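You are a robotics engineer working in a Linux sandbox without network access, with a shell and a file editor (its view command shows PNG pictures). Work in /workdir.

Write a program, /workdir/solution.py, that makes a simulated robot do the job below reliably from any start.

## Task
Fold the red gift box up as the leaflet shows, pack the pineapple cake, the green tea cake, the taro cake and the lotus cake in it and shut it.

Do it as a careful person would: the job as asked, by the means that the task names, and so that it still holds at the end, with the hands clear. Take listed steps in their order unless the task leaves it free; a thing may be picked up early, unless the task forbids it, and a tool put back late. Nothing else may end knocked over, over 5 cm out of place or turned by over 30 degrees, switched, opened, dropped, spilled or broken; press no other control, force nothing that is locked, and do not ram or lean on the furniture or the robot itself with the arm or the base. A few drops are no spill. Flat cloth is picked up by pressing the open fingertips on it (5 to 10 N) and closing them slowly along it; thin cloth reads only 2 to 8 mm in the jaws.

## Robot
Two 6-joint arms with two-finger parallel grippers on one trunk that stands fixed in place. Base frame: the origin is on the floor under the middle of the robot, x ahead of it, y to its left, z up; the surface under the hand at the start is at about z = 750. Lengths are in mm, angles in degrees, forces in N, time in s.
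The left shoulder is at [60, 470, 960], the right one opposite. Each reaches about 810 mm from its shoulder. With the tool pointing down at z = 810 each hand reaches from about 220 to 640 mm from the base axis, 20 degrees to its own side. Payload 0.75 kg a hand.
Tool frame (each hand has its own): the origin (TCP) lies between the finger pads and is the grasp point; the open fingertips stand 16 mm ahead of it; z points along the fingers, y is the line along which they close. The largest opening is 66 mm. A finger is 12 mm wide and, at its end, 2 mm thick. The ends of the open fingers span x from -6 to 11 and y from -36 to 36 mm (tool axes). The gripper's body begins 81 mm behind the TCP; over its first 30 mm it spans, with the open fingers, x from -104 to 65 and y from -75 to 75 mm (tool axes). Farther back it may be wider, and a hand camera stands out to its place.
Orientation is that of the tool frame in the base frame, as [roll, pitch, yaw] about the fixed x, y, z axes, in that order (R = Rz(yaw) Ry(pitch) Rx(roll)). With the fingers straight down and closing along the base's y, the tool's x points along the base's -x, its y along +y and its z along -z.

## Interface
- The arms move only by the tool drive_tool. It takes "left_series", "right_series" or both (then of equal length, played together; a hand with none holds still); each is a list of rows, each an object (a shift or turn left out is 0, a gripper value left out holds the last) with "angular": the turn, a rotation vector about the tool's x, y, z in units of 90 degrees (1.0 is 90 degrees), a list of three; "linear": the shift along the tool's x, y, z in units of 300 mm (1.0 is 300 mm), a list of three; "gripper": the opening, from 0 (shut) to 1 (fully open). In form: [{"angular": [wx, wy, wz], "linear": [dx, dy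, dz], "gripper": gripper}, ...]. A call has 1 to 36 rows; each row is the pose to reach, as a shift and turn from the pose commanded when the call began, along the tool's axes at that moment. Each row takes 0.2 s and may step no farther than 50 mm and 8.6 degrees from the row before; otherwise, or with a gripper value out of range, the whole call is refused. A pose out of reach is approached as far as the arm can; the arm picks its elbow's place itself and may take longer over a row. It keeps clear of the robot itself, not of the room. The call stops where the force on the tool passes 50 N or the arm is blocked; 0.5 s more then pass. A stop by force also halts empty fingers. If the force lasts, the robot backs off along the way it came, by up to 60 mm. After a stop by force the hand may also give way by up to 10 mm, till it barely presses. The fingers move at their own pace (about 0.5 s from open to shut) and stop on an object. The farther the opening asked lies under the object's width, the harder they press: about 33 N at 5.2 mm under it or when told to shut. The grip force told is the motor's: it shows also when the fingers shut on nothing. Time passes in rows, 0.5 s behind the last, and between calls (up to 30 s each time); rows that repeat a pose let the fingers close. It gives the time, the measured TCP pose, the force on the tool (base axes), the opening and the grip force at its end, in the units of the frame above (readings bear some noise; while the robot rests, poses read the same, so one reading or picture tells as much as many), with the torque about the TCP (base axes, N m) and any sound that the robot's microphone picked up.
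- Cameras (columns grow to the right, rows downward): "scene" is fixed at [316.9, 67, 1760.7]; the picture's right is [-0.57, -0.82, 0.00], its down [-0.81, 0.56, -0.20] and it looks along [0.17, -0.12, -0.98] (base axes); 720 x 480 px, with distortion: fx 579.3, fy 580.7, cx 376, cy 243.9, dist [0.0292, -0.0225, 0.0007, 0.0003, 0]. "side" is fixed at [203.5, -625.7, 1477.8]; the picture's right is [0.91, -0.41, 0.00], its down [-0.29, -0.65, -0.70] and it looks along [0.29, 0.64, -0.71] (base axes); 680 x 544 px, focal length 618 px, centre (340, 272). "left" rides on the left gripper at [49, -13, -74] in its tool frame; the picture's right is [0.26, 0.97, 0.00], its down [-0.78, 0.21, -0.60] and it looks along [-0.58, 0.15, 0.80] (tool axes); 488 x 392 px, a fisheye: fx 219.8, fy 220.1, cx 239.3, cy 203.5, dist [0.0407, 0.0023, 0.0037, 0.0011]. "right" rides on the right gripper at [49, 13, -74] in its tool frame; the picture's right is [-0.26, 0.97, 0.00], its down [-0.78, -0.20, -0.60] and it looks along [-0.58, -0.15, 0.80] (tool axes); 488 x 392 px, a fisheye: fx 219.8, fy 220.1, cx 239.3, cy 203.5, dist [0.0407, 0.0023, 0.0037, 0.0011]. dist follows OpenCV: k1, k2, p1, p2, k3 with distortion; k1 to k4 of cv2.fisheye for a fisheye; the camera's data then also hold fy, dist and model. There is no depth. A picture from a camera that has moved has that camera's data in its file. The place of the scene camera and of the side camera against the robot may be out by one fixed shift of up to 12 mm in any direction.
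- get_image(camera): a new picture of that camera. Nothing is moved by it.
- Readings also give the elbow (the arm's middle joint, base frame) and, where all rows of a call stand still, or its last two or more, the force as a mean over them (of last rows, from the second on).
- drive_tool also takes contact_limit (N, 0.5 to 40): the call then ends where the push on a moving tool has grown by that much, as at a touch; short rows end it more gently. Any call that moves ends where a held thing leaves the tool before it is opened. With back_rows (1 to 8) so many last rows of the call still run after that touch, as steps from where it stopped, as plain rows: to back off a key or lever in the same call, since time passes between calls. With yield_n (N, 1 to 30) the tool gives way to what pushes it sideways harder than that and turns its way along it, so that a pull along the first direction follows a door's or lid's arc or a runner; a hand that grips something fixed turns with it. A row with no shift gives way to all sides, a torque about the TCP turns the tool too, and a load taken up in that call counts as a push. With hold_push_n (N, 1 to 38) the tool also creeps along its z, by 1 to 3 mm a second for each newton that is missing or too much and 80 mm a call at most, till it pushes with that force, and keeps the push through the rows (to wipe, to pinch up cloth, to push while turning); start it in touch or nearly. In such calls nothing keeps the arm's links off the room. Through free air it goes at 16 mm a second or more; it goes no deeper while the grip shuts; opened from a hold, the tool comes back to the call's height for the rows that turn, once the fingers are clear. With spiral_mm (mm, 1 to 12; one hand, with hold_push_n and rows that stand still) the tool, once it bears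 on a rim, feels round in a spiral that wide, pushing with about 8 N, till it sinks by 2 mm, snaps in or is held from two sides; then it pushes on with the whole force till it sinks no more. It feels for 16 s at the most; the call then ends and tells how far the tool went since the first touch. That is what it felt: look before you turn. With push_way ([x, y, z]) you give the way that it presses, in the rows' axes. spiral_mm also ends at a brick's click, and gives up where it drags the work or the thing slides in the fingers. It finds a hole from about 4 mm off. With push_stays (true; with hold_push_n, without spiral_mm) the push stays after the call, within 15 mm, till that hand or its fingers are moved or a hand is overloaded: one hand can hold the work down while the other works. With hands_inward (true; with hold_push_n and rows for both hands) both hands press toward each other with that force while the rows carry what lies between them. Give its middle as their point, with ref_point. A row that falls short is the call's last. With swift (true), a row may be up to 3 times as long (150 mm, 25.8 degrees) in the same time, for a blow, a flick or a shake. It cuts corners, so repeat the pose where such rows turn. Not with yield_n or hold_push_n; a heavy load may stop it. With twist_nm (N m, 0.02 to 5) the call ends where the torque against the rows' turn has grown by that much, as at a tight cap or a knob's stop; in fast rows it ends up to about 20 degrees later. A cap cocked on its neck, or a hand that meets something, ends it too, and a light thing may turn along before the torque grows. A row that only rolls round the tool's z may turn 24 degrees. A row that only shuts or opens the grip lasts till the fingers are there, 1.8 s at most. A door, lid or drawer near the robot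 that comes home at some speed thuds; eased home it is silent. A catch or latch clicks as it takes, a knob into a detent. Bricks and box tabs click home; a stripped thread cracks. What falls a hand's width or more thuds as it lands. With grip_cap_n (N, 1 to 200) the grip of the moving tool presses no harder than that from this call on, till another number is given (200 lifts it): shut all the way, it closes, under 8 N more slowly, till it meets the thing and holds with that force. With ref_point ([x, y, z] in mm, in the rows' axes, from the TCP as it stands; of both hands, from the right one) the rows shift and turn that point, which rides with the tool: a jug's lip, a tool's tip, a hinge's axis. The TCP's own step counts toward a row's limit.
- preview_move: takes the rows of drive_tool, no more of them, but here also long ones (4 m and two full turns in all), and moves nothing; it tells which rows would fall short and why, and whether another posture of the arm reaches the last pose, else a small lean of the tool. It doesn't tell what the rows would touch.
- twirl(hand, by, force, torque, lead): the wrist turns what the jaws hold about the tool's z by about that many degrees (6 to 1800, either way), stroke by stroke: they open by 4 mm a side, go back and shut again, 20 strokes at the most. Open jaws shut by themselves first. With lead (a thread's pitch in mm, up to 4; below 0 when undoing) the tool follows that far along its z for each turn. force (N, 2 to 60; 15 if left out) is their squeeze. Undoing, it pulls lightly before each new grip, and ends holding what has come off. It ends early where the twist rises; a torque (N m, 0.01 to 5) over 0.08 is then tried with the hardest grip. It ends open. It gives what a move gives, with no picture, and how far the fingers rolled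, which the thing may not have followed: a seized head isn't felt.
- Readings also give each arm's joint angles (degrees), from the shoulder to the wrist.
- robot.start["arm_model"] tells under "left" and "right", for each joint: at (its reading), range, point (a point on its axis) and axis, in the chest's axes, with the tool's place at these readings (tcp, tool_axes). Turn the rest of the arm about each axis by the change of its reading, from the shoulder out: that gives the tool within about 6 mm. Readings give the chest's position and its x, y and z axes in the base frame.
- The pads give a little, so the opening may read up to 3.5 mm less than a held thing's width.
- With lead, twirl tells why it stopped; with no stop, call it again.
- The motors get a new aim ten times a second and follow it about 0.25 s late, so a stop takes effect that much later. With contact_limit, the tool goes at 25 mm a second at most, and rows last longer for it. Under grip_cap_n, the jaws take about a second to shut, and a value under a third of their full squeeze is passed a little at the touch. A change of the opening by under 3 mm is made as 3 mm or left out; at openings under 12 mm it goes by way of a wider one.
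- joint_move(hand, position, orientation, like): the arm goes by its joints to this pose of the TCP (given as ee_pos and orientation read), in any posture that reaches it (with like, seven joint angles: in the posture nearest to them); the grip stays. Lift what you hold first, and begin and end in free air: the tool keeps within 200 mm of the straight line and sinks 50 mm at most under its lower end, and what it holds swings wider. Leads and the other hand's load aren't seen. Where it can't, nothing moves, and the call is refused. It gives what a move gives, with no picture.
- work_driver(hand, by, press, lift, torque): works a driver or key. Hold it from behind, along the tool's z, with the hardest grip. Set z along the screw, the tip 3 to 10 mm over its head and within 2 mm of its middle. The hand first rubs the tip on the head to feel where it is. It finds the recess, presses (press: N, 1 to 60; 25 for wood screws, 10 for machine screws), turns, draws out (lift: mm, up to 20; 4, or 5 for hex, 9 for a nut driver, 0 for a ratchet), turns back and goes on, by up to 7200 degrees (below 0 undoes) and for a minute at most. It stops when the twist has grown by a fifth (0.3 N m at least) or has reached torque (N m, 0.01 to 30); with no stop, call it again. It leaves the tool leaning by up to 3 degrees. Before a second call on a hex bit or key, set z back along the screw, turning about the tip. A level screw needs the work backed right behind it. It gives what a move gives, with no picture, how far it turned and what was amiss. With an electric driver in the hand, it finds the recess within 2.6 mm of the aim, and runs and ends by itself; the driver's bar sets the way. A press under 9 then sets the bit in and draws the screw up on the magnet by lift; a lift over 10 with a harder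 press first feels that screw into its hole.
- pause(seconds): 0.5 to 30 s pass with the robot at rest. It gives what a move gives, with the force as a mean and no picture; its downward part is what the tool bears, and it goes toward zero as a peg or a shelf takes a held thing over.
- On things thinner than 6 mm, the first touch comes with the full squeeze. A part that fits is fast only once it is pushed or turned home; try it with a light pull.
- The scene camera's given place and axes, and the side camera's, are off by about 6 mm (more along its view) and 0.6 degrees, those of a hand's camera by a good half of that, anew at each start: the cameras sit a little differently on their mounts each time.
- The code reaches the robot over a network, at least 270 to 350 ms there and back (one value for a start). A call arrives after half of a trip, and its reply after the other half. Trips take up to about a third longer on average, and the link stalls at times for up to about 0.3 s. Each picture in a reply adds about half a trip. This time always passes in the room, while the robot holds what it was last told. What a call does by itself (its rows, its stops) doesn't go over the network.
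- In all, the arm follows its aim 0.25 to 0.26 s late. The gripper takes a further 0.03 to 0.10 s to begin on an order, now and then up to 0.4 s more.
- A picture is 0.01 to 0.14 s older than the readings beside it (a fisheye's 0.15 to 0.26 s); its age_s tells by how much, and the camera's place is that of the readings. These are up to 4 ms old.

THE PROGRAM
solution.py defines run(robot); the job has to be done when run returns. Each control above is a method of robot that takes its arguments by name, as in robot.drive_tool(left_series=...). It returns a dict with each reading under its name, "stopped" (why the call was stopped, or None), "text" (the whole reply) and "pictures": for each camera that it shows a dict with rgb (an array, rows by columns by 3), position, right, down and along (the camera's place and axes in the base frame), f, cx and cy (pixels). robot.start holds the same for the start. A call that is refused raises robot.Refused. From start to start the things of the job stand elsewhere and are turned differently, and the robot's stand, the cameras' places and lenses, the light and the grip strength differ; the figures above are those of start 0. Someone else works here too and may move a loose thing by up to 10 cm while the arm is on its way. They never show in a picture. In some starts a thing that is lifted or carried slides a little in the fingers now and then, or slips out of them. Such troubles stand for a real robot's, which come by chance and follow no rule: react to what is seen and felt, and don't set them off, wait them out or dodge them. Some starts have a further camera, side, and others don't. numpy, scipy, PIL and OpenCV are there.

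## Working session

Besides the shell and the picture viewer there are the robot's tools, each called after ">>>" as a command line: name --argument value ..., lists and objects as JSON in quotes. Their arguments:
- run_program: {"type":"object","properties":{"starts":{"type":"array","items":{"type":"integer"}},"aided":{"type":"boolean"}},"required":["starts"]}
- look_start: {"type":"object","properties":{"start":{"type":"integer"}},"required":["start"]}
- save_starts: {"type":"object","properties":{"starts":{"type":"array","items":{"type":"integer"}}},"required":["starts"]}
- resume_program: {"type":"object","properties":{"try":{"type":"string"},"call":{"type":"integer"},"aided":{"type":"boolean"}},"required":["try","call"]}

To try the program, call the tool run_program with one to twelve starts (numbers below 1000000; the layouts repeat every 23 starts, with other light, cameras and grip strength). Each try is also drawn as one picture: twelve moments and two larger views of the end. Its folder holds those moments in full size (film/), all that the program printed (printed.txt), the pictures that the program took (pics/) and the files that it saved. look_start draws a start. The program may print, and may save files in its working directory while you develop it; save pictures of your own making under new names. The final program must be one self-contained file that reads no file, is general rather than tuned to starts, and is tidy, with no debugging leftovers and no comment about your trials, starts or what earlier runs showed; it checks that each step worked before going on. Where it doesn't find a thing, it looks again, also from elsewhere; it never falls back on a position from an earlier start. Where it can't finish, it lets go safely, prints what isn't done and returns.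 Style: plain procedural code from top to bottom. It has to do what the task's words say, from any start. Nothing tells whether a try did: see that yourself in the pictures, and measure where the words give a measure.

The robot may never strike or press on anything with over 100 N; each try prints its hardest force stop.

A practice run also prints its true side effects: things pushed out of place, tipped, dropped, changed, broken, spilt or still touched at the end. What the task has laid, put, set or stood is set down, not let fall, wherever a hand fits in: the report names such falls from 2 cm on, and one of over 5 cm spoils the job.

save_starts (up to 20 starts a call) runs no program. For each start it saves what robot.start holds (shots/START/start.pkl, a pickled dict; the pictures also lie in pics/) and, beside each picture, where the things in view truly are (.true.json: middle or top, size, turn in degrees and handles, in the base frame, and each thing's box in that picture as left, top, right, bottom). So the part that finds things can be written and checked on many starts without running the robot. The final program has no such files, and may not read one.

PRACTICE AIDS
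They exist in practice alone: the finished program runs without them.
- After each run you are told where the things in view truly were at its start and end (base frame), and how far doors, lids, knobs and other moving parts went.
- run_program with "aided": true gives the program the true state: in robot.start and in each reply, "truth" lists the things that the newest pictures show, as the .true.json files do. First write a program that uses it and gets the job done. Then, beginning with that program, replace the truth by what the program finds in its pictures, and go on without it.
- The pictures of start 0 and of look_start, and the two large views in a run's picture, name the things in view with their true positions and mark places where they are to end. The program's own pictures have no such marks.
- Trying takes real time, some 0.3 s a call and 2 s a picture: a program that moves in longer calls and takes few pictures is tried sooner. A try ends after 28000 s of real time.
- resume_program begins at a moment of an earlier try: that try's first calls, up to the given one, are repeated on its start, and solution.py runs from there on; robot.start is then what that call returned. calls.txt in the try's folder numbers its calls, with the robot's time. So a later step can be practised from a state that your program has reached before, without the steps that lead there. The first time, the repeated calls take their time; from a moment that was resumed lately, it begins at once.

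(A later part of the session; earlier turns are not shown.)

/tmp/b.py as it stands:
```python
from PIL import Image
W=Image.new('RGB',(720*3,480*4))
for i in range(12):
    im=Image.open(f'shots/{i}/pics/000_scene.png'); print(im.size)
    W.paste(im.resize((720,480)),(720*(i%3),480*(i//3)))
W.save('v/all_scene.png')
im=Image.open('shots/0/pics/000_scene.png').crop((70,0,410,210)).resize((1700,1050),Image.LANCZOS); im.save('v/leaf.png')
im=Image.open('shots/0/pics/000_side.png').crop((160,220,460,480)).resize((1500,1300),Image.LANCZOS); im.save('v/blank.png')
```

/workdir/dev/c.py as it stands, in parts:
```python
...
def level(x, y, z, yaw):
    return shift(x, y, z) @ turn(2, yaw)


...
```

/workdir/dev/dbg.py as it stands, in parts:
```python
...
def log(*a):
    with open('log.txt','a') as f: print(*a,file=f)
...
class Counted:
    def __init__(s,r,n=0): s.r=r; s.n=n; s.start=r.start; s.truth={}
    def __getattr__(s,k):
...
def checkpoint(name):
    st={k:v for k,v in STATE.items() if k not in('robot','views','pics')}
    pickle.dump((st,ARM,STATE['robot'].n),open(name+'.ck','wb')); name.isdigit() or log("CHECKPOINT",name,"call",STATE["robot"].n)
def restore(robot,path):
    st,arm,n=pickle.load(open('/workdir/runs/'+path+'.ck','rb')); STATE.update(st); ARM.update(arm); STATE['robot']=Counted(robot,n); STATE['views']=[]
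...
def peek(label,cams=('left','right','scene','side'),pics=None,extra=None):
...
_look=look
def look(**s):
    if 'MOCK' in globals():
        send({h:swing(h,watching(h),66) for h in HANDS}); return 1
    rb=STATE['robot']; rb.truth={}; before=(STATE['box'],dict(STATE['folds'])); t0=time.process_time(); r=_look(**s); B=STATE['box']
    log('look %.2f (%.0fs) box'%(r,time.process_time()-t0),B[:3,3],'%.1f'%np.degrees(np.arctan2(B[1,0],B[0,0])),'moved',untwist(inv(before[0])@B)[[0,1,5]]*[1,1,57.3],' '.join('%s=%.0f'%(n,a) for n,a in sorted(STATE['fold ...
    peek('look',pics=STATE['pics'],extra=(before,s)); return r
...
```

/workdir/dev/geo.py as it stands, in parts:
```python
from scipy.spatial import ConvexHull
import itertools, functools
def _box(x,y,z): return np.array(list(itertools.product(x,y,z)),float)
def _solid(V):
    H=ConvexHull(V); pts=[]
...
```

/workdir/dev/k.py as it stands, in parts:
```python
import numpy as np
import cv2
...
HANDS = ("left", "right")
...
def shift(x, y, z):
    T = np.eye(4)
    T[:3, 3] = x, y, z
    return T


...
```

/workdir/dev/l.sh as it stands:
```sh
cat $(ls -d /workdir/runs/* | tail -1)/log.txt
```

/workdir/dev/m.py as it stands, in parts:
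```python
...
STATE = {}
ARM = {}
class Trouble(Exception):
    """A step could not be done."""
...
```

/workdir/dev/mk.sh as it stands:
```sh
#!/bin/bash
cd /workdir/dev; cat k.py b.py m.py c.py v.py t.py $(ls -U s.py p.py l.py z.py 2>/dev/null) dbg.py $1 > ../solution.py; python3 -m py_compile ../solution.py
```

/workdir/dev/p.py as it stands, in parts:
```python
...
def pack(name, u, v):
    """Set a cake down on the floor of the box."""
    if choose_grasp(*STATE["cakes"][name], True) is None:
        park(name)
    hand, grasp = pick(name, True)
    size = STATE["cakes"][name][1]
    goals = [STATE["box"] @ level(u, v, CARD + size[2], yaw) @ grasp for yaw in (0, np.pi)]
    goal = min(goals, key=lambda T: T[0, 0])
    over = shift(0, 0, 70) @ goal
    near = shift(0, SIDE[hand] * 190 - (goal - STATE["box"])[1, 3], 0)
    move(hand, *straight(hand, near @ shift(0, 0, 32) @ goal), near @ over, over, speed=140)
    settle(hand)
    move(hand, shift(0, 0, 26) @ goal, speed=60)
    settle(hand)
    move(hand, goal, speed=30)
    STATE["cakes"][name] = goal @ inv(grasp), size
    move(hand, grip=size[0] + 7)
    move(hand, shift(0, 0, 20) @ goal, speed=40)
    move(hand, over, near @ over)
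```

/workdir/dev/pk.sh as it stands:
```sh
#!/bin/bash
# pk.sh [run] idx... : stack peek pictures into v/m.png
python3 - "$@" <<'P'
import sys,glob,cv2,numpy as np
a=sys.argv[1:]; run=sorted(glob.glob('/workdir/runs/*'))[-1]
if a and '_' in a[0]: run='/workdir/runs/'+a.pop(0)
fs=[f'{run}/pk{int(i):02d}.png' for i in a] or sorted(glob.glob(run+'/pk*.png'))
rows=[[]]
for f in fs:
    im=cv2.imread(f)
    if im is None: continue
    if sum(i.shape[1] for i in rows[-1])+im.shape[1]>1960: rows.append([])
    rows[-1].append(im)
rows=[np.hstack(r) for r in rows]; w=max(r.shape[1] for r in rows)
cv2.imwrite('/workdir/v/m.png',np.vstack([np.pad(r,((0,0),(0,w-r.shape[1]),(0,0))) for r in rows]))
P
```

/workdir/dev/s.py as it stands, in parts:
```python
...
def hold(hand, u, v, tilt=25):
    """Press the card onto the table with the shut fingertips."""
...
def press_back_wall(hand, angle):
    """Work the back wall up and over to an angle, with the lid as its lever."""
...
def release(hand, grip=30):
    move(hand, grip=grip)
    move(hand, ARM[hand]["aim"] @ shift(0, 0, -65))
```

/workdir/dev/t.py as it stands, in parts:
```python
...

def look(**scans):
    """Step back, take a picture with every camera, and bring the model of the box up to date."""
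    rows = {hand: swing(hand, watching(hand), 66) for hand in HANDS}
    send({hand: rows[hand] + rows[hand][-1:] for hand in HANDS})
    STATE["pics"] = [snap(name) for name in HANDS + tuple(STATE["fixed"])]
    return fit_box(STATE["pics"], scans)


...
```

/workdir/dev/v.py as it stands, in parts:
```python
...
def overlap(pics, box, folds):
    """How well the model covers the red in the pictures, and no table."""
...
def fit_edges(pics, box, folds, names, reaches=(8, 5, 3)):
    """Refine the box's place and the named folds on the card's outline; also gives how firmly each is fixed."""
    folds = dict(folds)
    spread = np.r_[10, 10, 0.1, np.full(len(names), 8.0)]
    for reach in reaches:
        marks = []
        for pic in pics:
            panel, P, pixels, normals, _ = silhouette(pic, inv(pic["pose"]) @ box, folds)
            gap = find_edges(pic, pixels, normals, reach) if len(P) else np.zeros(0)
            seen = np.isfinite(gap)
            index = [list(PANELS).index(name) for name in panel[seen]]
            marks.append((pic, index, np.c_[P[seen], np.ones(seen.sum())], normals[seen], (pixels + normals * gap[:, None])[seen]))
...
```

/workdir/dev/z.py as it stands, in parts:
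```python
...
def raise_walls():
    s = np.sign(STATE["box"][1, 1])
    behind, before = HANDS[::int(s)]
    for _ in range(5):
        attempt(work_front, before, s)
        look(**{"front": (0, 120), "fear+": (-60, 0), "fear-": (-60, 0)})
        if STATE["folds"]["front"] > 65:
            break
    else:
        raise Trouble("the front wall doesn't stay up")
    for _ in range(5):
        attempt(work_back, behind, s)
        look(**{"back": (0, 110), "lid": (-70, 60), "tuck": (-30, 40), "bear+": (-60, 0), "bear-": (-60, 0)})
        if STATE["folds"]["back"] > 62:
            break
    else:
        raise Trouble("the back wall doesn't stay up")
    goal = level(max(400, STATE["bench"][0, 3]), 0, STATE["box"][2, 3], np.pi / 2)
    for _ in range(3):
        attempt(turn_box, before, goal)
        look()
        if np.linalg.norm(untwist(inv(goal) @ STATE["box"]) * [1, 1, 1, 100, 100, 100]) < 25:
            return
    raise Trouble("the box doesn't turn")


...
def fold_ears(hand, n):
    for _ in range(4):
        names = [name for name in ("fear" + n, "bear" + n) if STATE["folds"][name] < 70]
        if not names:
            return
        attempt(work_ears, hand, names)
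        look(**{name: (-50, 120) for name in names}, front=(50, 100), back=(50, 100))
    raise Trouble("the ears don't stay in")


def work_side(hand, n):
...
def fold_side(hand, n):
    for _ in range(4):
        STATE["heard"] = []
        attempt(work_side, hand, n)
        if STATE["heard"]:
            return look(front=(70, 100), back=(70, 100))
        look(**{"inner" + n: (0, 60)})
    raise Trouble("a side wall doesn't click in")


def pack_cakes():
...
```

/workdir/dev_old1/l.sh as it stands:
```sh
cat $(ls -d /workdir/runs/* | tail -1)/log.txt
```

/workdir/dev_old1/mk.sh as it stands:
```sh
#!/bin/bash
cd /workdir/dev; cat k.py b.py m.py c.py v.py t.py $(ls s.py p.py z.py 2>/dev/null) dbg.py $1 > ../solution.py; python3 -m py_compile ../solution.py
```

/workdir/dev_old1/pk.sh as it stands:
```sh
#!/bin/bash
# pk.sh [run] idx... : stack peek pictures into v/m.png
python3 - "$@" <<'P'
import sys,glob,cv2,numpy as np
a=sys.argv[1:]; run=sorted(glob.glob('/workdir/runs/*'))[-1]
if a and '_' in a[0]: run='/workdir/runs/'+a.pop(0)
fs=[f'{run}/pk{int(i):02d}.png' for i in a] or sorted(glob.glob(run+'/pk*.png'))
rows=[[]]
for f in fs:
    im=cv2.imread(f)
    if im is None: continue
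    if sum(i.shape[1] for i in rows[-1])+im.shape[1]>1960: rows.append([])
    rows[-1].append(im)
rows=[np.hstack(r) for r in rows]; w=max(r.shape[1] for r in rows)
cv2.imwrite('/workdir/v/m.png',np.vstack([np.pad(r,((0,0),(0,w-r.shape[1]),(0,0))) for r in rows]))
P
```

```bash
cd /workdir; dev/l.sh | cut -c1-220
```

```text
> survey {'left': np.int64(8), 'right': np.int64(8), 'scene': np.int64(1), 'side': np.int64(1)} call 44
found (1s, 8 pics) p[316. 289.] err [ 4.6 -3.5] -1  g[511. 261.] err [ 2.9 -6. ] 0  t[ 423. -222.] err [-2.6 -6.2] -3  l[ 437. -315.] err [-3.  -2.6] 0 
>> 54 park pineapple
  near pineapple [315. 292.] err [ 4.3 -0.4] -1 
>> 68 park taro
  near taro [ 424. -219.] err [-2.2 -3. ] 0 
>> 78 park green tea
  near green tea [511. 262.] err [ 3.1 -4.9] -1 
bench [350.  -30.  746.5]
CHECKPOINT clear call 89
look 0.82 (0s) box [358.1  34.5 746.5] -89.5 moved [0.1 0.  0. ] 
#0 look:  | box 356 37 748 -89 t0
look 0.85 (0s) box [354.4   1.1 746.5] -35.7 moved [-1.4 21.3 -8.8] 
#1 look:  | box 353 4 748 -35 t0
look 0.85 (0s) box [390.3  -7.7 746.5] -26.6 moved [ 40.3  22.3 -26.6] 
#2 look:  | box 389 -5 748 -26 t0
look 0.85 (0s) box [381.2 -14.2 746.5] -20.3 moved [ 31.2  15.8 -20.3] 
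#3 look:  | box 380 -11 748 -20 t0
look 0.85 (0s) box [355.6 -26.6 746.5] -4.1 moved [ 5.6  3.4 -4.1] 
#4 look:  | box 355 -24 748 -3 t0
CHECKPOINT W call 139
>> 139 work_front right
look 0.85 (0s) box [356.6 -26.2 746.5] -4.0 moved [0.9 0.5 0.2] front=26
#5 look: front=26 | box 356 -24 748 -3 t0
>> 155 work_front right
look 0.84 (0s) box [360.9 -22.1 746.5] -3.1 moved [4.1 4.3 0.9] fear+=-35 fear-=-36 front=82
#6 look: fear+=-34 fear-=-34 front=80 | box 360 -20 748 -2 t0
>> 168 work_back left
look 0.82 (0s) box [360.6 -25.4 746.5] -3.3 moved [-0.2 -3.2 -0.3] fear+=-34 fear-=-36 front=81 lid=27
#7 look: lid=28 | box 360 -23 748 -3 t0
>> 185 work_back left
   ! 193 stopped in row 5 (left hand): the held thing left the tool; the commanded pose is now the measured one
TROUBLE a move was stopped: stopped in row 5 (left hand): the held thing left the tool; the commanded pose is now the measured one ['work_back:1220', 'press_back_wall:825', 'move:372', 'send:1371', 'send:350']
#8 trouble: back=16 lid=72 tuck=-39 | box 360 -27 748 -2 t0
Traceback (most recent call last):
  File "solution.py", line 1169, in attempt
    step(*args)
    ~~~~^^^^^^^
  File "solution.py", line 1384, in f
    try: step(*a)
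         ~~~~^^^^
  File "solution.py", line 1220, in work_back
    press_back_wall(hand, 172)
    ~~~~~~~~~~~~~~~^^^^^^^^^^^
  File "solution.py", line 825, in press_back_wall
    move(hand, *[at(a, np.interp(a, [90, 170], [40, 62])) for a in np.linspace(angle, 90, 8)])
    ~~~~^^^^^^^^^^^^^^^^^^^^^^^^^^^^^^^^^^^^^^^^^^^^^^^^^^^^^^^^^^^^^^^^^^^^^^^^^^^^^^^^^^^^^^
  File "solution.py", line 372, in move
    send({hand: route(hand, poses or [ARM[hand]["aim"]], speed, grip, force)}, **options)
    ~~~~^^^^^^^^^^^^^^^^^^^^^^^^^^^^^^^^^^^^^^^^^^^^^^^^^^^^^^^^^^^^^^^^^^^^^^^^^^^^^^^^^
  File "solution.py", line 1371, in send
    if not k: return _send0(commands,**o)
                     ~~~~~~^^^^^^^^^^^^^^
  File "solution.py", line 350, in send
    raise Trouble("a move was stopped: %s" % reply["stopped"])
<run_path>.Trouble: a move was stopped: stopped in row 5 (left hand): the held thing left the tool; the commanded pose is now the measured one

During handling of the above exception, another exception occurred:

Traceback (most recent call last):
  File "solution.py", line 1359, in run
    try: main(robot)
         ~~~~^^^^^^^
  File "solution.py", line 1413, in main
    raise_walls()
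    ~~~~~~~~~~~^^
  File "solution.py", line 1235, in raise_walls
    attempt(work_back, behind, s)
    ~~~~~~~^^^^^^^^^^^^^^^^^^^^^^
  File "solution.py", line 1388, in attempt
    return _attempt(f,*a)
  File "solution.py", line 1171, in attempt
    except (Trouble, STATE["robot"].Refused) as why:
TypeError: catching classes that do not inherit from BaseException is not allowed
```

```bash
cd /workdir; sed -i 's/s.start=r.start; s.truth={}/s.start=r.start; s.truth={}; s.Refused=getattr(r,"Refused",KeyError)/' dev/dbg.py
cat > dev/e13.py <<'E'
def main(robot):
    restore(robot,'040_start21/185')
    hold('right',40,-14,15)
    STATE.update(talk=36,cams=None)
    import sys
    def tr(frame,ev,arg):
        if ARM['left']['grip']==0: STATE.update(talk=4,cams=['side','left'])
    global move
    _m=move
    def move(*a,**k):
        if k.get('grip')==0: STATE.update(talk=4,cams=['side','left']); peek('pre',['side','left'])
        if len(a)>6: raise Trouble('end')
        _m(*a,**k)
    press_back_wall('left',172)
E
dev/mk.sh e13.py
```

```text
(no output)
```

>>> resume_program --try "040_start21" --call 185 --aided true

```text
start 21: the program ran to its end; ended at 405 s after 28 calls; force stops 0; side effects: gift box is still touched; gift box lid is still touched; gift box flap is still touched; picture: runs/041_start21/film.png
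truly, at the start (base frame, mm): red gift box middle [356.0, 37.0, 748.0], turned -89.0 degrees; pineapple cake middle [311.0, 292.0, 757.0], turned -75.0 degrees; red gift box inside top [360.0, 37.0, 749.0], turned -89.0 degrees; green tea cake middle [508.0, 267.0, 757.0], turned 103.0 degrees; taro cake middle [426.0, -216.0, 757.0], turned -149.0 degrees; lotus cake middle [440.0, -312.0, 757.0], turned -125.0 degrees; red gift box right inner wall middle [360.0, -137.0, 748.0], turned to 0.0 degrees (shut 90.0, open 0.0); red gift box right wall top middle [359.0, -108.0, 748.0], turned to 0.0 degrees (shut 90.0, open 0.0); red gift box right outer wall middle [359.0, -78.0, 748.0], turned to -0.0 degrees (shut 90.0, open 0.0); red gift box right front ear middle [280.0, -73.0, 748.0], turned to -0.0 degrees (shut 90.0, open 0.0); red gift box right back ear middle [438.0, -70.0, 748.0], turned to 0.0 degrees (shut 90.0, open 0.0); red gift box front wall middle [276.0, 35.0, 748.0], turned to 0.0 degrees (shut 90.0, open 0.0); red gift box left front ear middle [275.0, 144.0, 748.0], turned to -0.0 degrees (shut 90.0, open 0.0); red gift box left outer wall middle [354.0, 152.0, 748.0], turned to -0.0 degrees (shut 90.0, open 0.0); red gift box left wall top middle [353.0, 182.0, 748.0], turned to 0.0 degrees (shut 90.0, open 0.0); red gift box left inner wall middle [353.0, 211.0, 748.0], turned to 0.0 degrees (shut 90.0, open 0.0)
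truly, at the end (base frame, mm): red gift box middle [360.0, -25.0, 748.0], turned -2.0 degrees; pineapple cake middle [334.0, 336.0, 757.0], turned -75.0 degrees; red gift box inside top [360.0, -21.0, 749.0], turned -2.0 degrees; green tea cake middle [454.0, 339.0, 757.0], turned 103.0 degrees; taro cake middle [343.0, -369.0, 757.0], turned -148.0 degrees; lotus cake middle [440.0, -312.0, 757.0], turned -125.0 degrees; red gift box tuck flap middle [361.0, 25.0, 851.0], turned to -59.2 degrees (shut 90.0, open 0.0); red gift box lid middle [362.0, 50.0, 789.0], turned to 128.4 degrees (shut 90.0, open 0.0); red gift box front wall middle [357.0, -83.0, 774.0], turned to 79.9 degrees (shut 90.0, open 0.0); red gift box right outer wall middle [474.0, -29.0, 748.0], turned to 0.5 degrees (shut 90.0, open 0.0); red gift box right front ear middle [461.0, -100.0, 770.0], turned to -33.6 degrees (shut 90.0, open 0.0); red gift box back wall middle [363.0, 56.0, 748.0], turned to -0.0 degrees (shut 90.0, open 0.0); red gift box right lid wing middle [459.0, 45.0, 790.0], turned to 0.0 degrees (shut 90.0, open 0.0); red gift box right wall top middle [504.0, -30.0, 748.0], turned to 0.0 degrees (shut 90.0, open 0.0); red gift box left lid wing middle [266.0, 53.0, 790.0], turned to 0.0 degrees (shut 90.0, open 0.0); red gift box right back ear middle [471.0, 50.0, 748.0], turned to 0.3 degrees (shut 90.0, open 0.0)
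truly, parts that move: red gift box right inner wall turns from 90 (shut) to 0 (open) degrees: 0 at the start, 0 to 0 on the way, 0 at the end; red gift box right wall top turns from 90 (shut) to 0 (open) degrees: 0 at the start, 0 to 0 on the way, 0 at the end; red gift box right outer wall turns from 90 (shut) to 0 (open) degrees: -0 at the start, -0 to 0.9 on the way, 0.5 at the end; red gift box right front ear turns from 90 (shut) to 0 (open) degrees: -0 at the start, -56.5 to -0 on the way, -33.6 at the end; red gift box right back ear turns from 90 (shut) to 0 (open) degrees: 0 at the start, 0 to 0.3 on the way, 0.3 at the end; red gift box front wall turns from 90 (shut) to 0 (open) degrees: 0 at the start, 0 to 155.6 on the way, 79.9 at the end; red gift box left front ear turns from 90 (shut) to 0 (open) degrees: -0 at the start, -56.5 to -0 on the way, -33.6 at the end; red gift box left outer wall turns from 90 (shut) to 0 (open) degrees: -0 at the start, -0 to 0.6 on the way, 0.4 at the end
EXC
```

```bash
cd /workdir; dev/l.sh | cut -c1-220 | grep -v "^  File\|^    "; dev/pk.sh
```

```text
#0 pre: fear+=-34 front=80 lid=28 | box 360 -23 748 -3 t0
#1 t: back=2 lid=36 | box 360 -23 748 -3 t0
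#2 t: back=19 lid=34 | box 359 -23 748 -2 t0
#3 t: back=40 lid=25 tuck=-5 | box 359 -23 748 -2 t0
#4 t: back=48 lid=31 tuck=-19 | box 359 -23 748 -2 t0
#5 t: back=26 lid=74 tuck=-46 | box 359 -25 748 -2 t0
#6 t: back=12 lid=108 tuck=-57 | box 359 -25 748 -2 t0
#7 t: back=-0 lid=128 tuck=-59 | box 359 -25 748 -2 t0
Traceback (most recent call last):
<run_path>.Trouble: end
```

View /workdir/v/m.png

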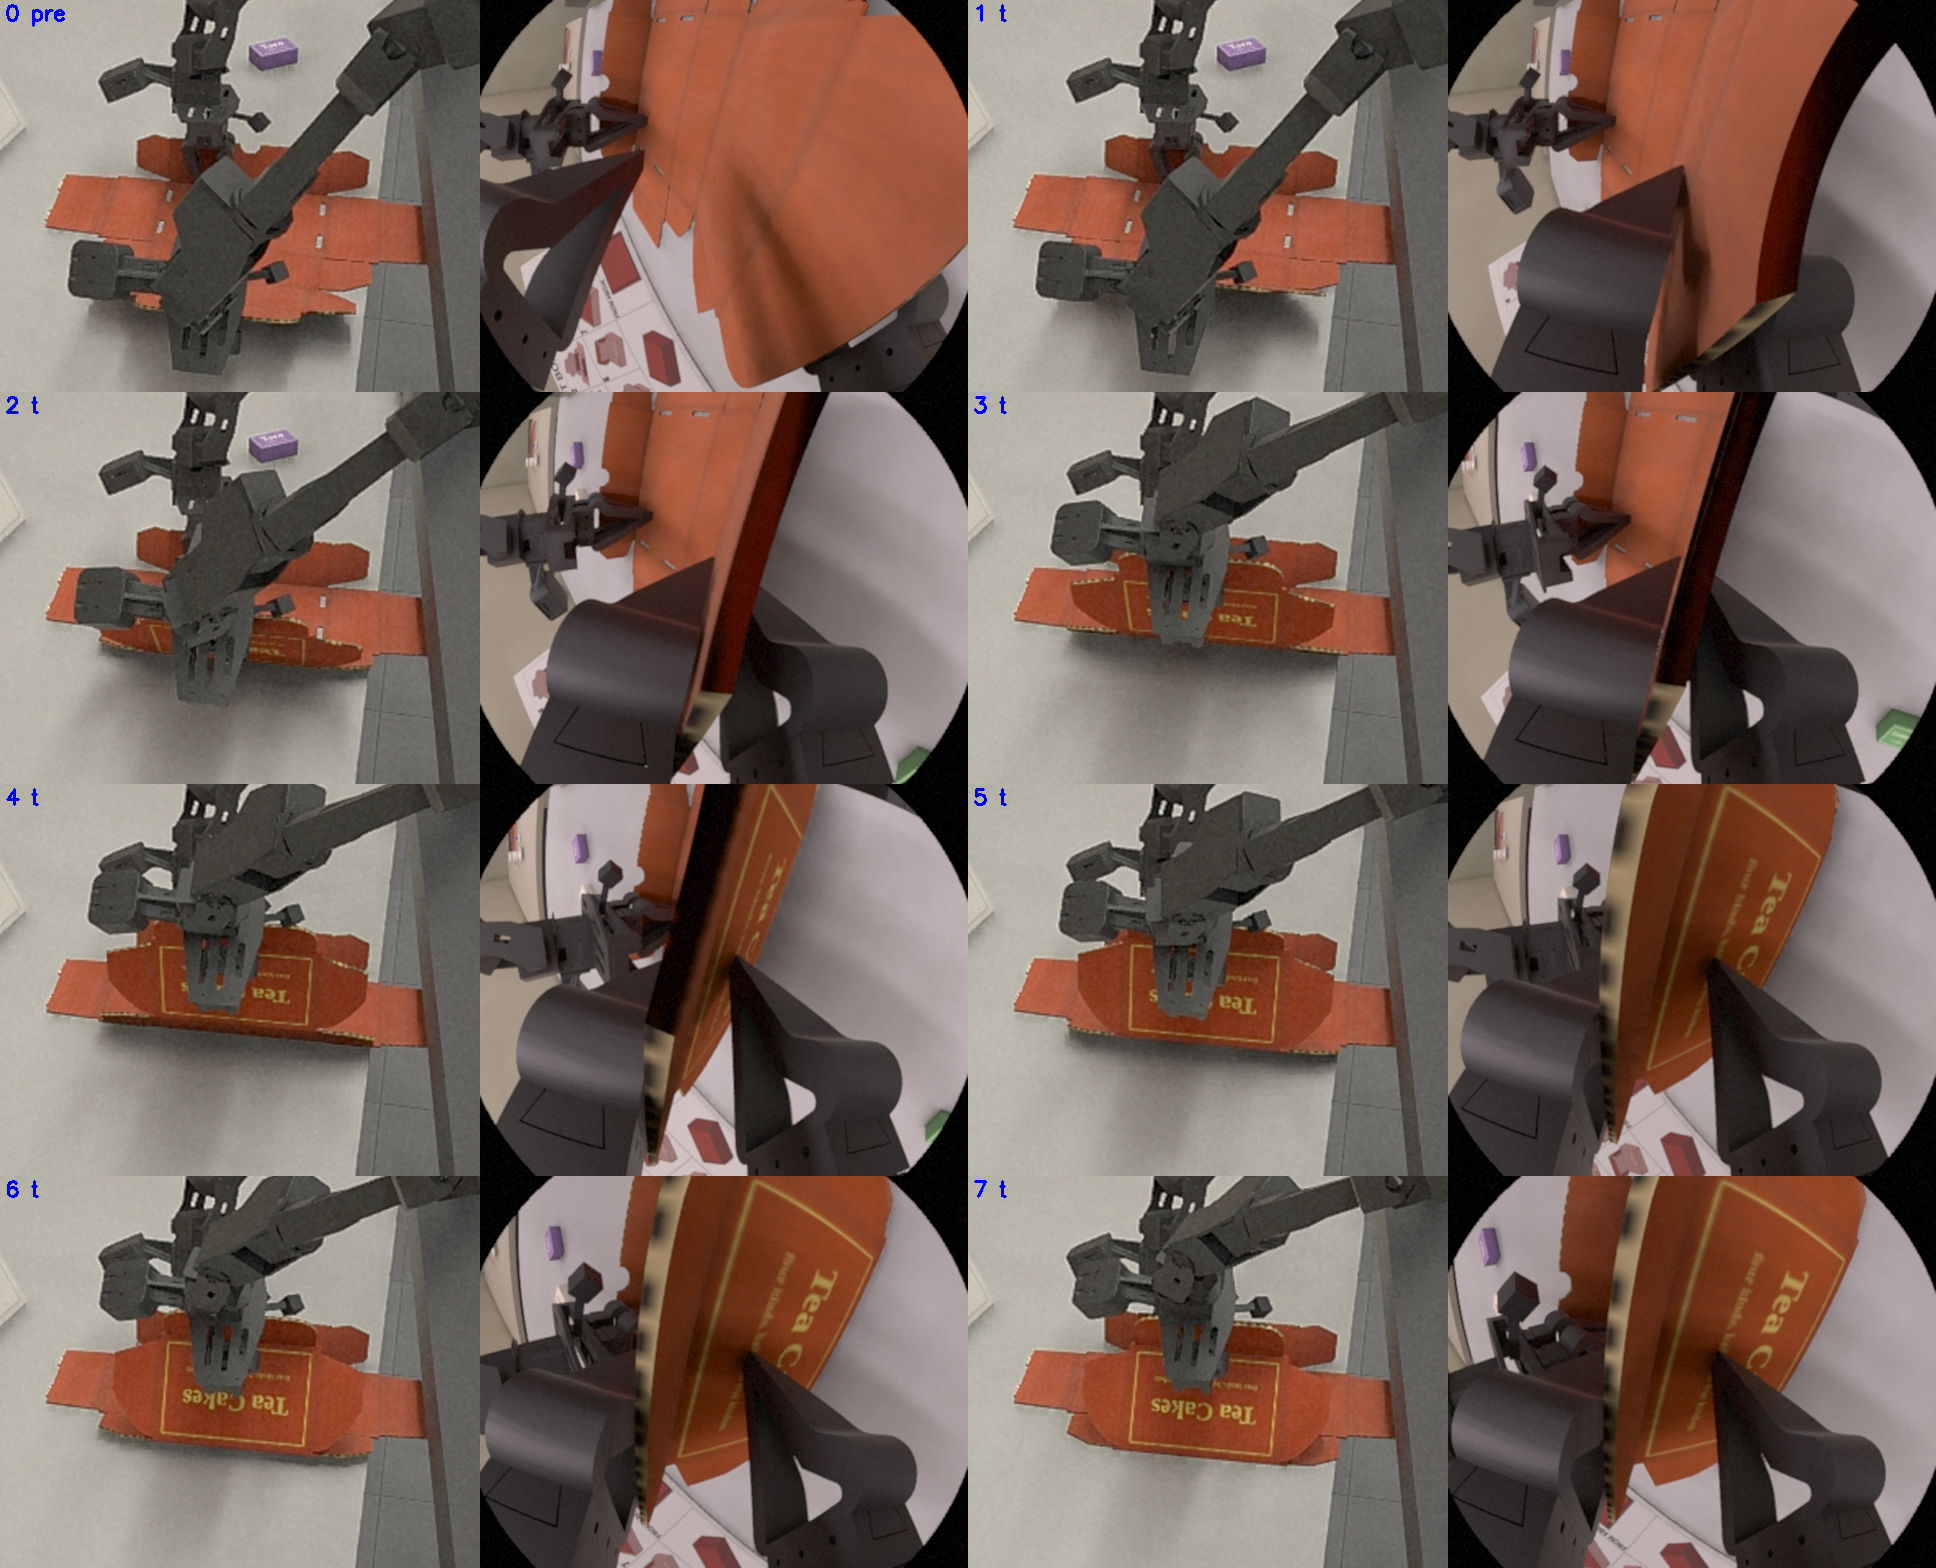

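```bash
cd /workdir; python3 - <<'E'
def sub(f,a,b):
    s=open(f).read(); assert a in s,(f,a); open(f,'w').write(s.replace(a,b,1))
sub('dev/s.py','''    move(hand, ARM[hand]["aim"] @ shift(0, 0, -65))''','''    move(hand, ARM[hand]["aim"] @ shift(0, 0, -65), grip_cap_n=200)''')
sub('dev/p.py','''    move(hand, over, near @ over)''','''    move(hand, over, near @ over, grip_cap_n=200)''')
E
cat > dev/ed.py <<'E'
def sub(f,a,b):
    f='/workdir/dev/'+f; s=open(f).read(); assert s.count(a)==1,(f,a,s.count(a)); open(f,'w').write(s.replace(a,b,1))
def fn(f,name,new):
    import re
    f='/workdir/dev/'+f; s=open(f).read(); a=s.index('def %s('%name); m=re.search(r'\n\n\n',s[a:]); b=a+m.start()+1 if m else len(s)
    open(f,'w').write(s[:a]+new.strip('\n')+'\n'+s[b:] if new else s[:a-2]+s[b:])
E
cat > dev/e13.py <<'E'
def main(robot):
    restore(robot,'040_start21/185')
    for h in HANDS: move(h,grip_cap_n=200)
    STATE['skip']=1
    global work_front
    def work_front(*a): pass
    raise_walls()
    for h,n in zip(HANDS,'+-'): fold_ears(h,n)
    for h,n in zip(HANDS,'+-'): fold_side(h,n)
    checkpoint('built')
    pack_cakes()
    checkpoint('packed')
E
dev/mk.sh e13.py; cat > dev/l.sh <<'E'
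for d in $(ls -d /workdir/runs/* | tail -${1:-1}); do echo "== $(basename $d)"; cut -c1-230 $d/log.txt | grep -v '^  File\|^    [a-z ~^]*\(~\|\^\)'; done
E
```

```text
(no output)
```

>>> resume_program --try "040_start21" --call 185 --aided true

```text
start 21: the program ran to its end; ended at 567 s after 96 calls; force stops 0; side effects: none; picture: runs/042_start21/film.png
truly, at the start (base frame, mm): red gift box middle [356.0, 37.0, 748.0], turned -89.0 degrees; pineapple cake middle [311.0, 292.0, 757.0], turned -75.0 degrees; red gift box inside top [360.0, 37.0, 749.0], turned -89.0 degrees; green tea cake middle [508.0, 267.0, 757.0], turned 103.0 degrees; taro cake middle [426.0, -216.0, 757.0], turned -149.0 degrees; lotus cake middle [440.0, -312.0, 757.0], turned -125.0 degrees; red gift box right inner wall middle [360.0, -137.0, 748.0], turned to 0.0 degrees (shut 90.0, open 0.0); red gift box right wall top middle [359.0, -108.0, 748.0], turned to 0.0 degrees (shut 90.0, open 0.0); red gift box right outer wall middle [359.0, -78.0, 748.0], turned to -0.0 degrees (shut 90.0, open 0.0); red gift box right front ear middle [280.0, -73.0, 748.0], turned to -0.0 degrees (shut 90.0, open 0.0); red gift box right back ear middle [438.0, -70.0, 748.0], turned to 0.0 degrees (shut 90.0, open 0.0); red gift box front wall middle [276.0, 35.0, 748.0], turned to 0.0 degrees (shut 90.0, open 0.0); red gift box left front ear middle [275.0, 144.0, 748.0], turned to -0.0 degrees (shut 90.0, open 0.0); red gift box left outer wall middle [354.0, 152.0, 748.0], turned to -0.0 degrees (shut 90.0, open 0.0); red gift box left wall top middle [353.0, 182.0, 748.0], turned to 0.0 degrees (shut 90.0, open 0.0); red gift box left inner wall middle [353.0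, 211.0, 748.0], turned to 0.0 degrees (shut 90.0, open 0.0)
truly, at the end (base frame, mm): red gift box middle [356.0, -29.0, 748.0], turned -3.0 degrees; pineapple cake middle [334.0, 336.0, 757.0], turned -75.0 degrees; red gift box inside top [356.0, -25.0, 749.0], turned -3.0 degrees; green tea cake middle [454.0, 339.0, 757.0], turned 103.0 degrees; taro cake middle [343.0, -369.0, 757.0], turned -148.0 degrees; lotus cake middle [440.0, -312.0, 757.0], turned -125.0 degrees; red gift box tuck flap middle [364.0, 127.0, 878.0], turned to 7.8 degrees (shut 90.0, open 0.0); red gift box lid middle [361.0, 68.0, 831.0], turned to -53.2 degrees (shut 90.0, open 0.0); red gift box left lid wing middle [265.0, 73.0, 832.0], turned to 1.2 degrees (shut 90.0, open 0.0); red gift box right lid wing middle [457.0, 64.0, 832.0], turned to 1.2 degrees (shut 90.0, open 0.0); red gift box front wall middle [353.0, -88.0, 774.0], turned to 79.9 degrees (shut 90.0, open 0.0); red gift box back wall middle [358.0, 25.0, 774.0], turned to 89.1 degrees (shut 90.0, open 0.0); red gift box left back ear middle [257.0, 46.0, 773.0], turned to -42.7 degrees (shut 90.0, open 0.0); red gift box left front ear middle [248.0, -95.0, 770.0], turned to -33.6 degrees (shut 90.0, open 0.0); red gift box right front ear middle [457.0, -106.0, 770.0], turned to -33.2 degrees (shut 90.0, open 0.0); red gift box right back ear middle [461.0, 36.0, 773.0], turned to -42.7 degrees (shut 90.0, open 0.0)
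truly, parts that move: red gift box right inner wall turns from 90 (shut) to 0 (open) degrees: 0 at the start, 0 to 0 on the way, 0 at the end; red gift box right wall top turns from 90 (shut) to 0 (open) degrees: 0 at the start, 0 to 0 on the way, -0 at the end; red gift box right outer wall turns from 90 (shut) to 0 (open) degrees: -0 at the start, -0 to 0.5 on the way, 0.4 at the end; red gift box right front ear turns from 90 (shut) to 0 (open) degrees: -0 at the start, -33.6 to -0 on the way, -33.2 at the end; red gift box right back ear turns from 90 (shut) to 0 (open) degrees: 0 at the start, -77.7 to 0.3 on the way, -42.7 at the end; red gift box front wall turns from 90 (shut) to 0 (open) degrees: 0 at the start, 0 to 80.1 on the way, 79.9 at the end; red gift box left front ear turns from 90 (shut) to 0 (open) degrees: -0 at the start, -33.6 to -0 on the way, -33.6 at the end; red gift box left outer wall turns from 90 (shut) to 0 (open) degrees: -0 at the start, -0 to 0.4 on the way, 0.4 at the end
EXC
```

```bash
cd /workdir; dev/l.sh
```

```text
== 042_start21
>> 187 work_front right
look 0.83 (0s) box [360.5 -25.4 746.5] -3.3 moved [-0.1 -0.   0. ] fear+=-34 fear-=-36 front=81 lid=27
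#0 look: fear+=-34 fear-=-34 front=80 lid=28 | box 360 -23 748 -3 t0
>> 192 work_back left
look 0.77 (0s) box [360.8 -27.7 746.5] -3.2 moved [ 0.5 -2.3  0.1] back=26 bear+=3 bear-=10 fear+=-34 fear-=-36 front=81 lid=39 tuck=-36
#1 look: back=79 bear+=-34 bear-=-34 lid=-43 | box 360 -25 748 -3 t0
>> 209 work_back left
look 0.77 (0s) box [359.1 -28.2 746.5] -3.3 moved [-1.7 -0.6 -0.1] back=17 bear-=-2 fear+=-34 fear-=-36 front=81 lid=48 tuck=-37
#2 look: back=82 bear+=-38 bear-=-38 lid=-51 tuck=6 | box 358 -25 748 -3 t0
>> 227 work_back left
look 0.77 (0s) box [357.9 -29.2 746.5] -3.5 moved [-1.2 -1.1 -0.2] back=25 bear+=-7 bear-=11 fear+=-34 fear-=-36 front=82 lid=46 tuck=-35
#3 look: back=86 bear+=-40 bear-=-40 lid=-49 | box 357 -26 748 -3 t0
>> 245 work_back left
look 0.77 (0s) box [357.1 -30.6 746.5] -3.3 moved [-0.7 -1.4  0.2] back=19 bear-=14 fear+=-34 fear-=-36 front=81 lid=51 tuck=-39
#4 look: back=88 bear+=-42 bear-=-42 lid=-55 tuck=7 | box 356 -28 748 -3 t0
>> 263 work_back left
look 0.77 (0s) box [356.5 -32.2 746.5] -3.6 moved [-0.5 -1.6 -0.3] back=22 bear+=13 bear-=13 fear+=-34 fear-=-36 front=82 lid=51 tuck=-37
#5 look: lid=-53 | box 356 -29 748 -3 t0
Traceback (most recent call last):
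<run_path>.Trouble: the back wall doesn't stay up
```

```bash
cd /workdir/dev; python3 - <<'E'
from ed import *
fn('v.py','fit_box','''
RANGES = {"front": (0, 108), "back": (0, 108), "lid": (-84, 96), "tuck": (-48, 108), "outer": (0, 96), "top": (0, 96),
          "inner": (0, 96), "fear": (-60, 108), "bear": (-60, 108), "wing": (-24, 108)}


def fit_box(pics, groups):
    """Bring the model into line with the pictures; each group names folds that are searched for together."""
    box, folds = STATE["box"], dict(STATE["folds"])
    for step in (12, 6, 3):
        for names in map(str.split, groups):
            ranges = [np.arange(*RANGES[name.strip("+-")] + (6.0 * len(names),)) if step > 3 else folds[name] + np.arange(-6, 7, 3)
                      for name in names]
            old = [folds.get(name, 0) for name in names]
            best = max(itertools.product(*ranges),
                       key=lambda new: overlap(pics, box, {**folds, **dict(zip(names, new))}) - 2e-5 * np.abs(np.subtract(new, old)).sum())
            folds.update(zip(names, best))
        for _ in range(12):
            tries = [box] + [box @ level(x, y, 0, w / 150) for x, y, w in step * np.vstack([np.eye(3), -np.eye(3)])]
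            best = np.argmax([overlap(pics, T, folds) for T in tries])
            if best == 0:
                break
            box = tries[best]
    STATE["box"], STATE["folds"], STATE["doubt"] = fit_edges(pics, box, folds, list(folds))
    return overlap(pics, STATE["box"], STATE["folds"])
''')
sub('k.py','import numpy','import itertools\n\nimport numpy')
sub('t.py','def look(**scans)','def look(*groups)'); sub('t.py','STATE["pics"], scans)','STATE["pics"], groups)')
sub('dbg.py','def look(**s)','def look(*s)'); sub('dbg.py','_look(**s)','_look(*s)')
sub('z.py','look(**{"front": (0, 120), "fear+": (-60, 0), "fear-": (-60, 0)})','look("front", "fear+", "fear-")')
sub('z.py','look(**{"back": (0, 110), "lid": (-70, 60), "tuck": (-30, 40), "bear+": (-60, 0), "bear-": (-60, 0)})','look("back lid", "tuck", "bear+", "bear-")')
sub('z.py','look(**{name: (-50, 120) for name in names}, front=(50, 100), back=(50, 100))','look("front", "back", *names)')
sub('z.py','return look(front=(70, 100), back=(70, 100))','return look("front", "back")')
sub('z.py','look(**{"inner" + n: (0, 60)})','look("outer%s top%s inner%s" % (n, n, n))')
E
cat > e13.py <<'E'
def main(robot):
    restore(robot,'042_start21/209')
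    global work_front, work_back
    def work_front(*a): pass
    def work_back(*a): pass
    STATE['folds'].update({'tuck':0,'bear+':0,'bear-':0})
    raise_walls()
    for h,n in zip(HANDS,'+-'): fold_ears(h,n)
    for h,n in zip(HANDS,'+-'): fold_side(h,n)
    checkpoint('built')
    pack_cakes()
    checkpoint('packed')
E
./mk.sh e13.py
```

```text
(no output)
```

>>> resume_program --try "042_start21" --call 209 --aided true

```text
start 21: the program ran to its end; ended at 704 s after 143 calls; force stops 0; side effects: none; picture: runs/043_start21/film.png
truly, at the start (base frame, mm): red gift box middle [356.0, 37.0, 748.0], turned -89.0 degrees; pineapple cake middle [311.0, 292.0, 757.0], turned -75.0 degrees; red gift box inside top [360.0, 37.0, 749.0], turned -89.0 degrees; green tea cake middle [508.0, 267.0, 757.0], turned 103.0 degrees; taro cake middle [426.0, -216.0, 757.0], turned -149.0 degrees; lotus cake middle [440.0, -312.0, 757.0], turned -125.0 degrees; red gift box right inner wall middle [360.0, -137.0, 748.0], turned to 0.0 degrees (shut 90.0, open 0.0); red gift box right wall top middle [359.0, -108.0, 748.0], turned to 0.0 degrees (shut 90.0, open 0.0); red gift box right outer wall middle [359.0, -78.0, 748.0], turned to -0.0 degrees (shut 90.0, open 0.0); red gift box right front ear middle [280.0, -73.0, 748.0], turned to -0.0 degrees (shut 90.0, open 0.0); red gift box right back ear middle [438.0, -70.0, 748.0], turned to 0.0 degrees (shut 90.0, open 0.0); red gift box front wall middle [276.0, 35.0, 748.0], turned to 0.0 degrees (shut 90.0, open 0.0); red gift box left front ear middle [275.0, 144.0, 748.0], turned to -0.0 degrees (shut 90.0, open 0.0); red gift box left outer wall middle [354.0, 152.0, 748.0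], turned to -0.0 degrees (shut 90.0, open 0.0); red gift box left wall top middle [353.0, 182.0, 748.0], turned to 0.0 degrees (shut 90.0, open 0.0); red gift box left inner wall middle [353.0, 211.0, 748.0], turned to 0.0 degrees (shut 90.0, open 0.0)
truly, at the end (base frame, mm): red gift box middle [411.0, 8.0, 783.0], turned 89.0 degrees; pineapple cake middle [334.0, 336.0, 757.0], turned -75.0 degrees; red gift box inside top [407.0, 8.0, 782.0], turned 89.0 degrees; green tea cake middle [454.0, 339.0, 757.0], turned 103.0 degrees; taro cake middle [343.0, -369.0, 757.0], turned -148.0 degrees; lotus cake middle [440.0, -312.0, 757.0], turned -125.0 degrees; red gift box right wall top middle [386.0, 132.0, 815.0], turned to 37.4 degrees (shut 90.0, open 0.0); red gift box right inner wall middle [377.0, 108.0, 825.0], turned to 72.2 degrees (shut 90.0, open 0.0); red gift box right front ear middle [421.0, 97.0, 827.0], turned to 78.9 degrees (shut 90.0, open 0.0); red gift box left front ear middle [417.0, -82.0, 828.0], turned to 78.6 degrees (shut 90.0, open 0.0); red gift box left inner wall middle [405.0, -166.0, 786.0], turned to 0.3 degrees (shut 90.0, open 0.0); red gift box right outer wall middle [401.0, 114.0, 798.0], turned to 49.0 degrees (shut 90.0, open 0.0); red gift box left wall top middle [407.0, -137.0, 785.0], turned to 0.5 degrees (shut 90.0, open 0.0); red gift box left outer wall middle [408.0, -107.0, 784.0], turned to 1.1 degrees (shut 90.0, open 0.0); red gift box right back ear middle [363.0, 95.0, 780.0], turned to 86.0 degrees (shut 90.0, open 0.0); red gift box left back ear middle [358.0, -77.0, 781.0], turned to 88.2 degrees (shut 90.0, open 0.0)
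truly, parts that move: red gift box right inner wall turns from 90 (shut) to 0 (open) degrees: 0 at the start, 0 to 128.8 on the way, 72.2 at the end; red gift box right wall top turns from 90 (shut) to 0 (open) degrees: 0 at the start, 0 to 72.6 on the way, 37.4 at the end; red gift box right outer wall turns from 90 (shut) to 0 (open) degrees: -0 at the start, -0 to 90.6 on the way, 49 at the end; red gift box right front ear turns from 90 (shut) to 0 (open) degrees: -0 at the start, -33.6 to 153.8 on the way, 78.9 at the end; red gift box right back ear turns from 90 (shut) to 0 (open) degrees: 0 at the start, -71.8 to 167.2 on the way, 86 at the end; red gift box front wall turns from 90 (shut) to 0 (open) degrees: 0 at the start, 0 to 87.9 on the way, 81.2 at the end; red gift box left front ear turns from 90 (shut) to 0 (open) degrees: -0 at the start, -33.6 to 153.7 on the way, 78.6 at the end; red gift box left outer wall turns from 90 (shut) to 0 (open) degrees: -0 at the start, -0 to 1.1 on the way, 1.1 at the end
EXC
```

```bash
cd /workdir; dev/l.sh
```

```text
== 043_start21
>> 209 work_front right
look 0.77 (0s) box [360.9 -27.7 746.5] -3.2 moved [0. 0. 0.] back=26 bear+=9 bear-=9 fear+=-34 fear-=-36 front=81 lid=39 tuck=-37
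#0 look: back=79 bear+=-34 bear-=-34 fear+=-34 fear-=-34 front=80 lid=-43 | box 360 -25 748 -3 t0
>> 214 work_back left
look 0.79 (1s) box [360.9 -27.6 746.5] -3.3 moved [ 0.   0.1 -0.1] back=79 bear+=-35 bear-=-35 fear+=-34 fear-=-36 front=81 lid=-42
#1 look:  | box 360 -25 748 -3 t0
>> 219 turn_box right
look 0.78 (0s) box [400.9  -1.  746.5] 90.0 moved [-1.  -0.9 -0. ] back=77 bear+=-26 bear-=-32 fear+=-34 fear-=-34 front=82 lid=-42
#2 look: bear+=-26 bear-=-30 | box 400 2 748 91 t0
>> 235 work_ears left
look 0.76 (0s) box [401.2  -1.9 746.5] 89.6 moved [-0.9 -0.3 -0.4] back=78 bear+=93 bear-=-31 fear+=84 fear-=-34 front=81 lid=-43
#3 look: bear+=86 fear+=79 | box 400 1 748 90 t0
>> 251 work_ears right
look 0.79 (1s) box [407.2  -0.8 746.5] 91.4 moved [ 1.2 -6.   1.8] back=65 bear+=93 bear-=93 fear+=81 fear-=81 front=75 lid=-43 tuck=-4
#4 look: bear-=88 fear-=79 | box 406 2 748 92 t0
>> 267 work_side left +
look 0.79 (1s) box [407.5  -2.3 746.5] 91.1 moved [-1.6 -0.2 -0.3] back=65 bear+=93 bear-=92 fear+=82 fear-=78 front=75 inner+=6 lid=-44 top+=22 tuck=-6
#5 look: inner+=27 | box 406 1 748 92 t0
>> 285 work_side left +
look 0.78 (1s) box [407.3  -2.9 746.5] 91.1 moved [-0.6  0.2  0.1] back=65 bear+=93 bear-=92 fear+=82 fear-=79 front=75 inner+=7 lid=-44 top+=22 tuck=-5
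#6 look:  | box 406 0 748 92 t0
>> 303 work_side left +
look 0.79 (1s) box [407.1  -3.4 746.5] 91.2 moved [-0.4  0.2  0. ] back=65 bear+=94 bear-=94 fear+=81 fear-=81 front=75 inner+=38 lid=-44 outer+=3 top+=-11 tuck=-3
#7 look:  | box 406 0 748 92 t0
>> 318 work_side left +
look 0.70 (1s) box [416.    8.9 746.5] 89.9 moved [12.1 -9.1 -1.2] back=42 bear+=100 bear-=86 fear+=81 fear-=83 front=101 inner+=57 lid=-60 outer+=40 top+=35 tuck=-4
#8 look: inner+=72 outer+=49 top+=37 | box 411 8 783 89 t41
Traceback (most recent call last):
<run_path>.Trouble: a side wall doesn't click in
```

```bash
cd /workdir; sed -n '315,355p' runs/043_start21/calls.txt | cut -c1-150 | head -5; ls runs/043_start21/film | head -20; cd dev; python3 - <<'E'
from ed import *
sub('v.py','np.full(len(names), 8.0)]','[0.5 if name[:3] == "top" else 8.0 for name in names]]')
sub('z.py','look("outer%s top%s inner%s" % (n, n, n))','look("outer%s inner%s" % (n, n))')
E
cat > e13.py <<'E'
def main(robot):
    restore(robot,'043_start21/318')
    global roll_side
    _r=roll_side
    def roll_side(*a):
        STATE.update(talk=36,cams=['scene','left']); _r(*a)
    work_side('left','+')
E
./mk.sh e13.py
```

```text
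315 632.1 s get_image
316 632.6 s get_image
317 633.0 s get_image
318 633.5 s get_image
319 637.8 s drive_tool
00_366s.png
01_408s.png
02_413s.png
03_441s.png
04_470s.png
05_514s.png
06_530s.png
07_565s.png
08_601s.png
09_667s.png
10_702s.png
11_704s.png
```

>>> resume_program --try "043_start21" --call 318 --aided true

```text
start 21: the program ran to its end; ended at 707 s after 51 calls; force stops 0; side effects: gift box right side is still touched; gift box right inner is still touched; picture: runs/044_start21/film.png
truly, at the start (base frame, mm): red gift box middle [356.0, 37.0, 748.0], turned -89.0 degrees; pineapple cake middle [311.0, 292.0, 757.0], turned -75.0 degrees; red gift box inside top [360.0, 37.0, 749.0], turned -89.0 degrees; green tea cake middle [508.0, 267.0, 757.0], turned 103.0 degrees; taro cake middle [426.0, -216.0, 757.0], turned -149.0 degrees; lotus cake middle [440.0, -312.0, 757.0], turned -125.0 degrees; red gift box right inner wall middle [360.0, -137.0, 748.0], turned to 0.0 degrees (shut 90.0, open 0.0); red gift box right wall top middle [359.0, -108.0, 748.0], turned to 0.0 degrees (shut 90.0, open 0.0); red gift box right outer wall middle [359.0, -78.0, 748.0], turned to -0.0 degrees (shut 90.0, open 0.0); red gift box right front ear middle [280.0, -73.0, 748.0], turned to -0.0 degrees (shut 90.0, open 0.0); red gift box right back ear middle [438.0, -70.0, 748.0], turned to 0.0 degrees (shut 90.0, open 0.0); red gift box front wall middle [276.0, 35.0, 748.0], turned to 0.0 degrees (shut 90.0, open 0.0); red gift box left front ear middle [275.0, 144.0, 748.0], turned to -0.0 degrees (shut 90.0, open 0.0); red gift box left outer wall middle [354.0, 152.0, 748.0], turned to -0.0 degrees (shut 90.0, open 0.0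); red gift box left wall top middle [353.0, 182.0, 748.0], turned to 0.0 degrees (shut 90.0, open 0.0); red gift box left inner wall middle [353.0, 211.0, 748.0], turned to 0.0 degrees (shut 90.0, open 0.0)
truly, at the end (base frame, mm): red gift box middle [420.0, 13.0, 787.0], turned 89.0 degrees; pineapple cake middle [334.0, 336.0, 757.0], turned -75.0 degrees; red gift box inside top [416.0, 13.0, 786.0], turned 89.0 degrees; green tea cake middle [454.0, 339.0, 757.0], turned 103.0 degrees; taro cake middle [343.0, -369.0, 757.0], turned -148.0 degrees; lotus cake middle [440.0, -312.0, 757.0], turned -125.0 degrees; red gift box right inner wall middle [402.0, 78.0, 836.0], turned to 81.6 degrees (shut 90.0, open 0.0); red gift box right wall top middle [398.0, 102.0, 847.0], turned to 43.9 degrees (shut 90.0, open 0.0); red gift box right outer wall middle [411.0, 103.0, 821.0], turned to 81.4 degrees (shut 90.0, open 0.0); red gift box right front ear middle [441.0, 94.0, 836.0], turned to 87.6 degrees (shut 90.0, open 0.0); red gift box right back ear middle [379.0, 98.0, 807.0], turned to 87.6 degrees (shut 90.0, open 0.0); red gift box front wall middle [461.0, 7.0, 835.0], turned to 81.8 degrees (shut 90.0, open 0.0); red gift box back wall middle [357.0, 15.0, 786.0], turned to 81.8 degrees (shut 90.0, open 0.0); red gift box right lid wing middle [292.0, 108.0, 830.0], turned to 1.0 degrees (shut 90.0, open 0.0); red gift box lid middle [291.0, 12.0, 819.0], turned to -44.4 degrees (shut 90.0, open 0.0); red gift box left back ear middle [375.0, -72.0, 788.0], turned to 88.3 degrees (shut 90.0, open 0.0)
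truly, parts that move: red gift box right inner wall turns from 90 (shut) to 0 (open) degrees: 0 at the start, 0 to 129.9 on the way, 81.6 at the end; red gift box right wall top turns from 90 (shut) to 0 (open) degrees: 0 at the start, 0 to 75.7 on the way, 43.9 at the end; red gift box right outer wall turns from 90 (shut) to 0 (open) degrees: -0 at the start, -0 to 90.6 on the way, 81.4 at the end; red gift box right front ear turns from 90 (shut) to 0 (open) degrees: -0 at the start, -33.6 to 153.8 on the way, 87.6 at the end; red gift box right back ear turns from 90 (shut) to 0 (open) degrees: 0 at the start, -33.7 to 167.2 on the way, 87.6 at the end; red gift box front wall turns from 90 (shut) to 0 (open) degrees: 0 at the start, 0 to 88.3 on the way, 81.8 at the end; red gift box left front ear turns from 90 (shut) to 0 (open) degrees: -0 at the start, -33.6 to 153.7 on the way, 78.7 at the end; red gift box left outer wall turns from 90 (shut) to 0 (open) degrees: -0 at the start, -0 to 0.2 on the way, 0.2 at the end
```

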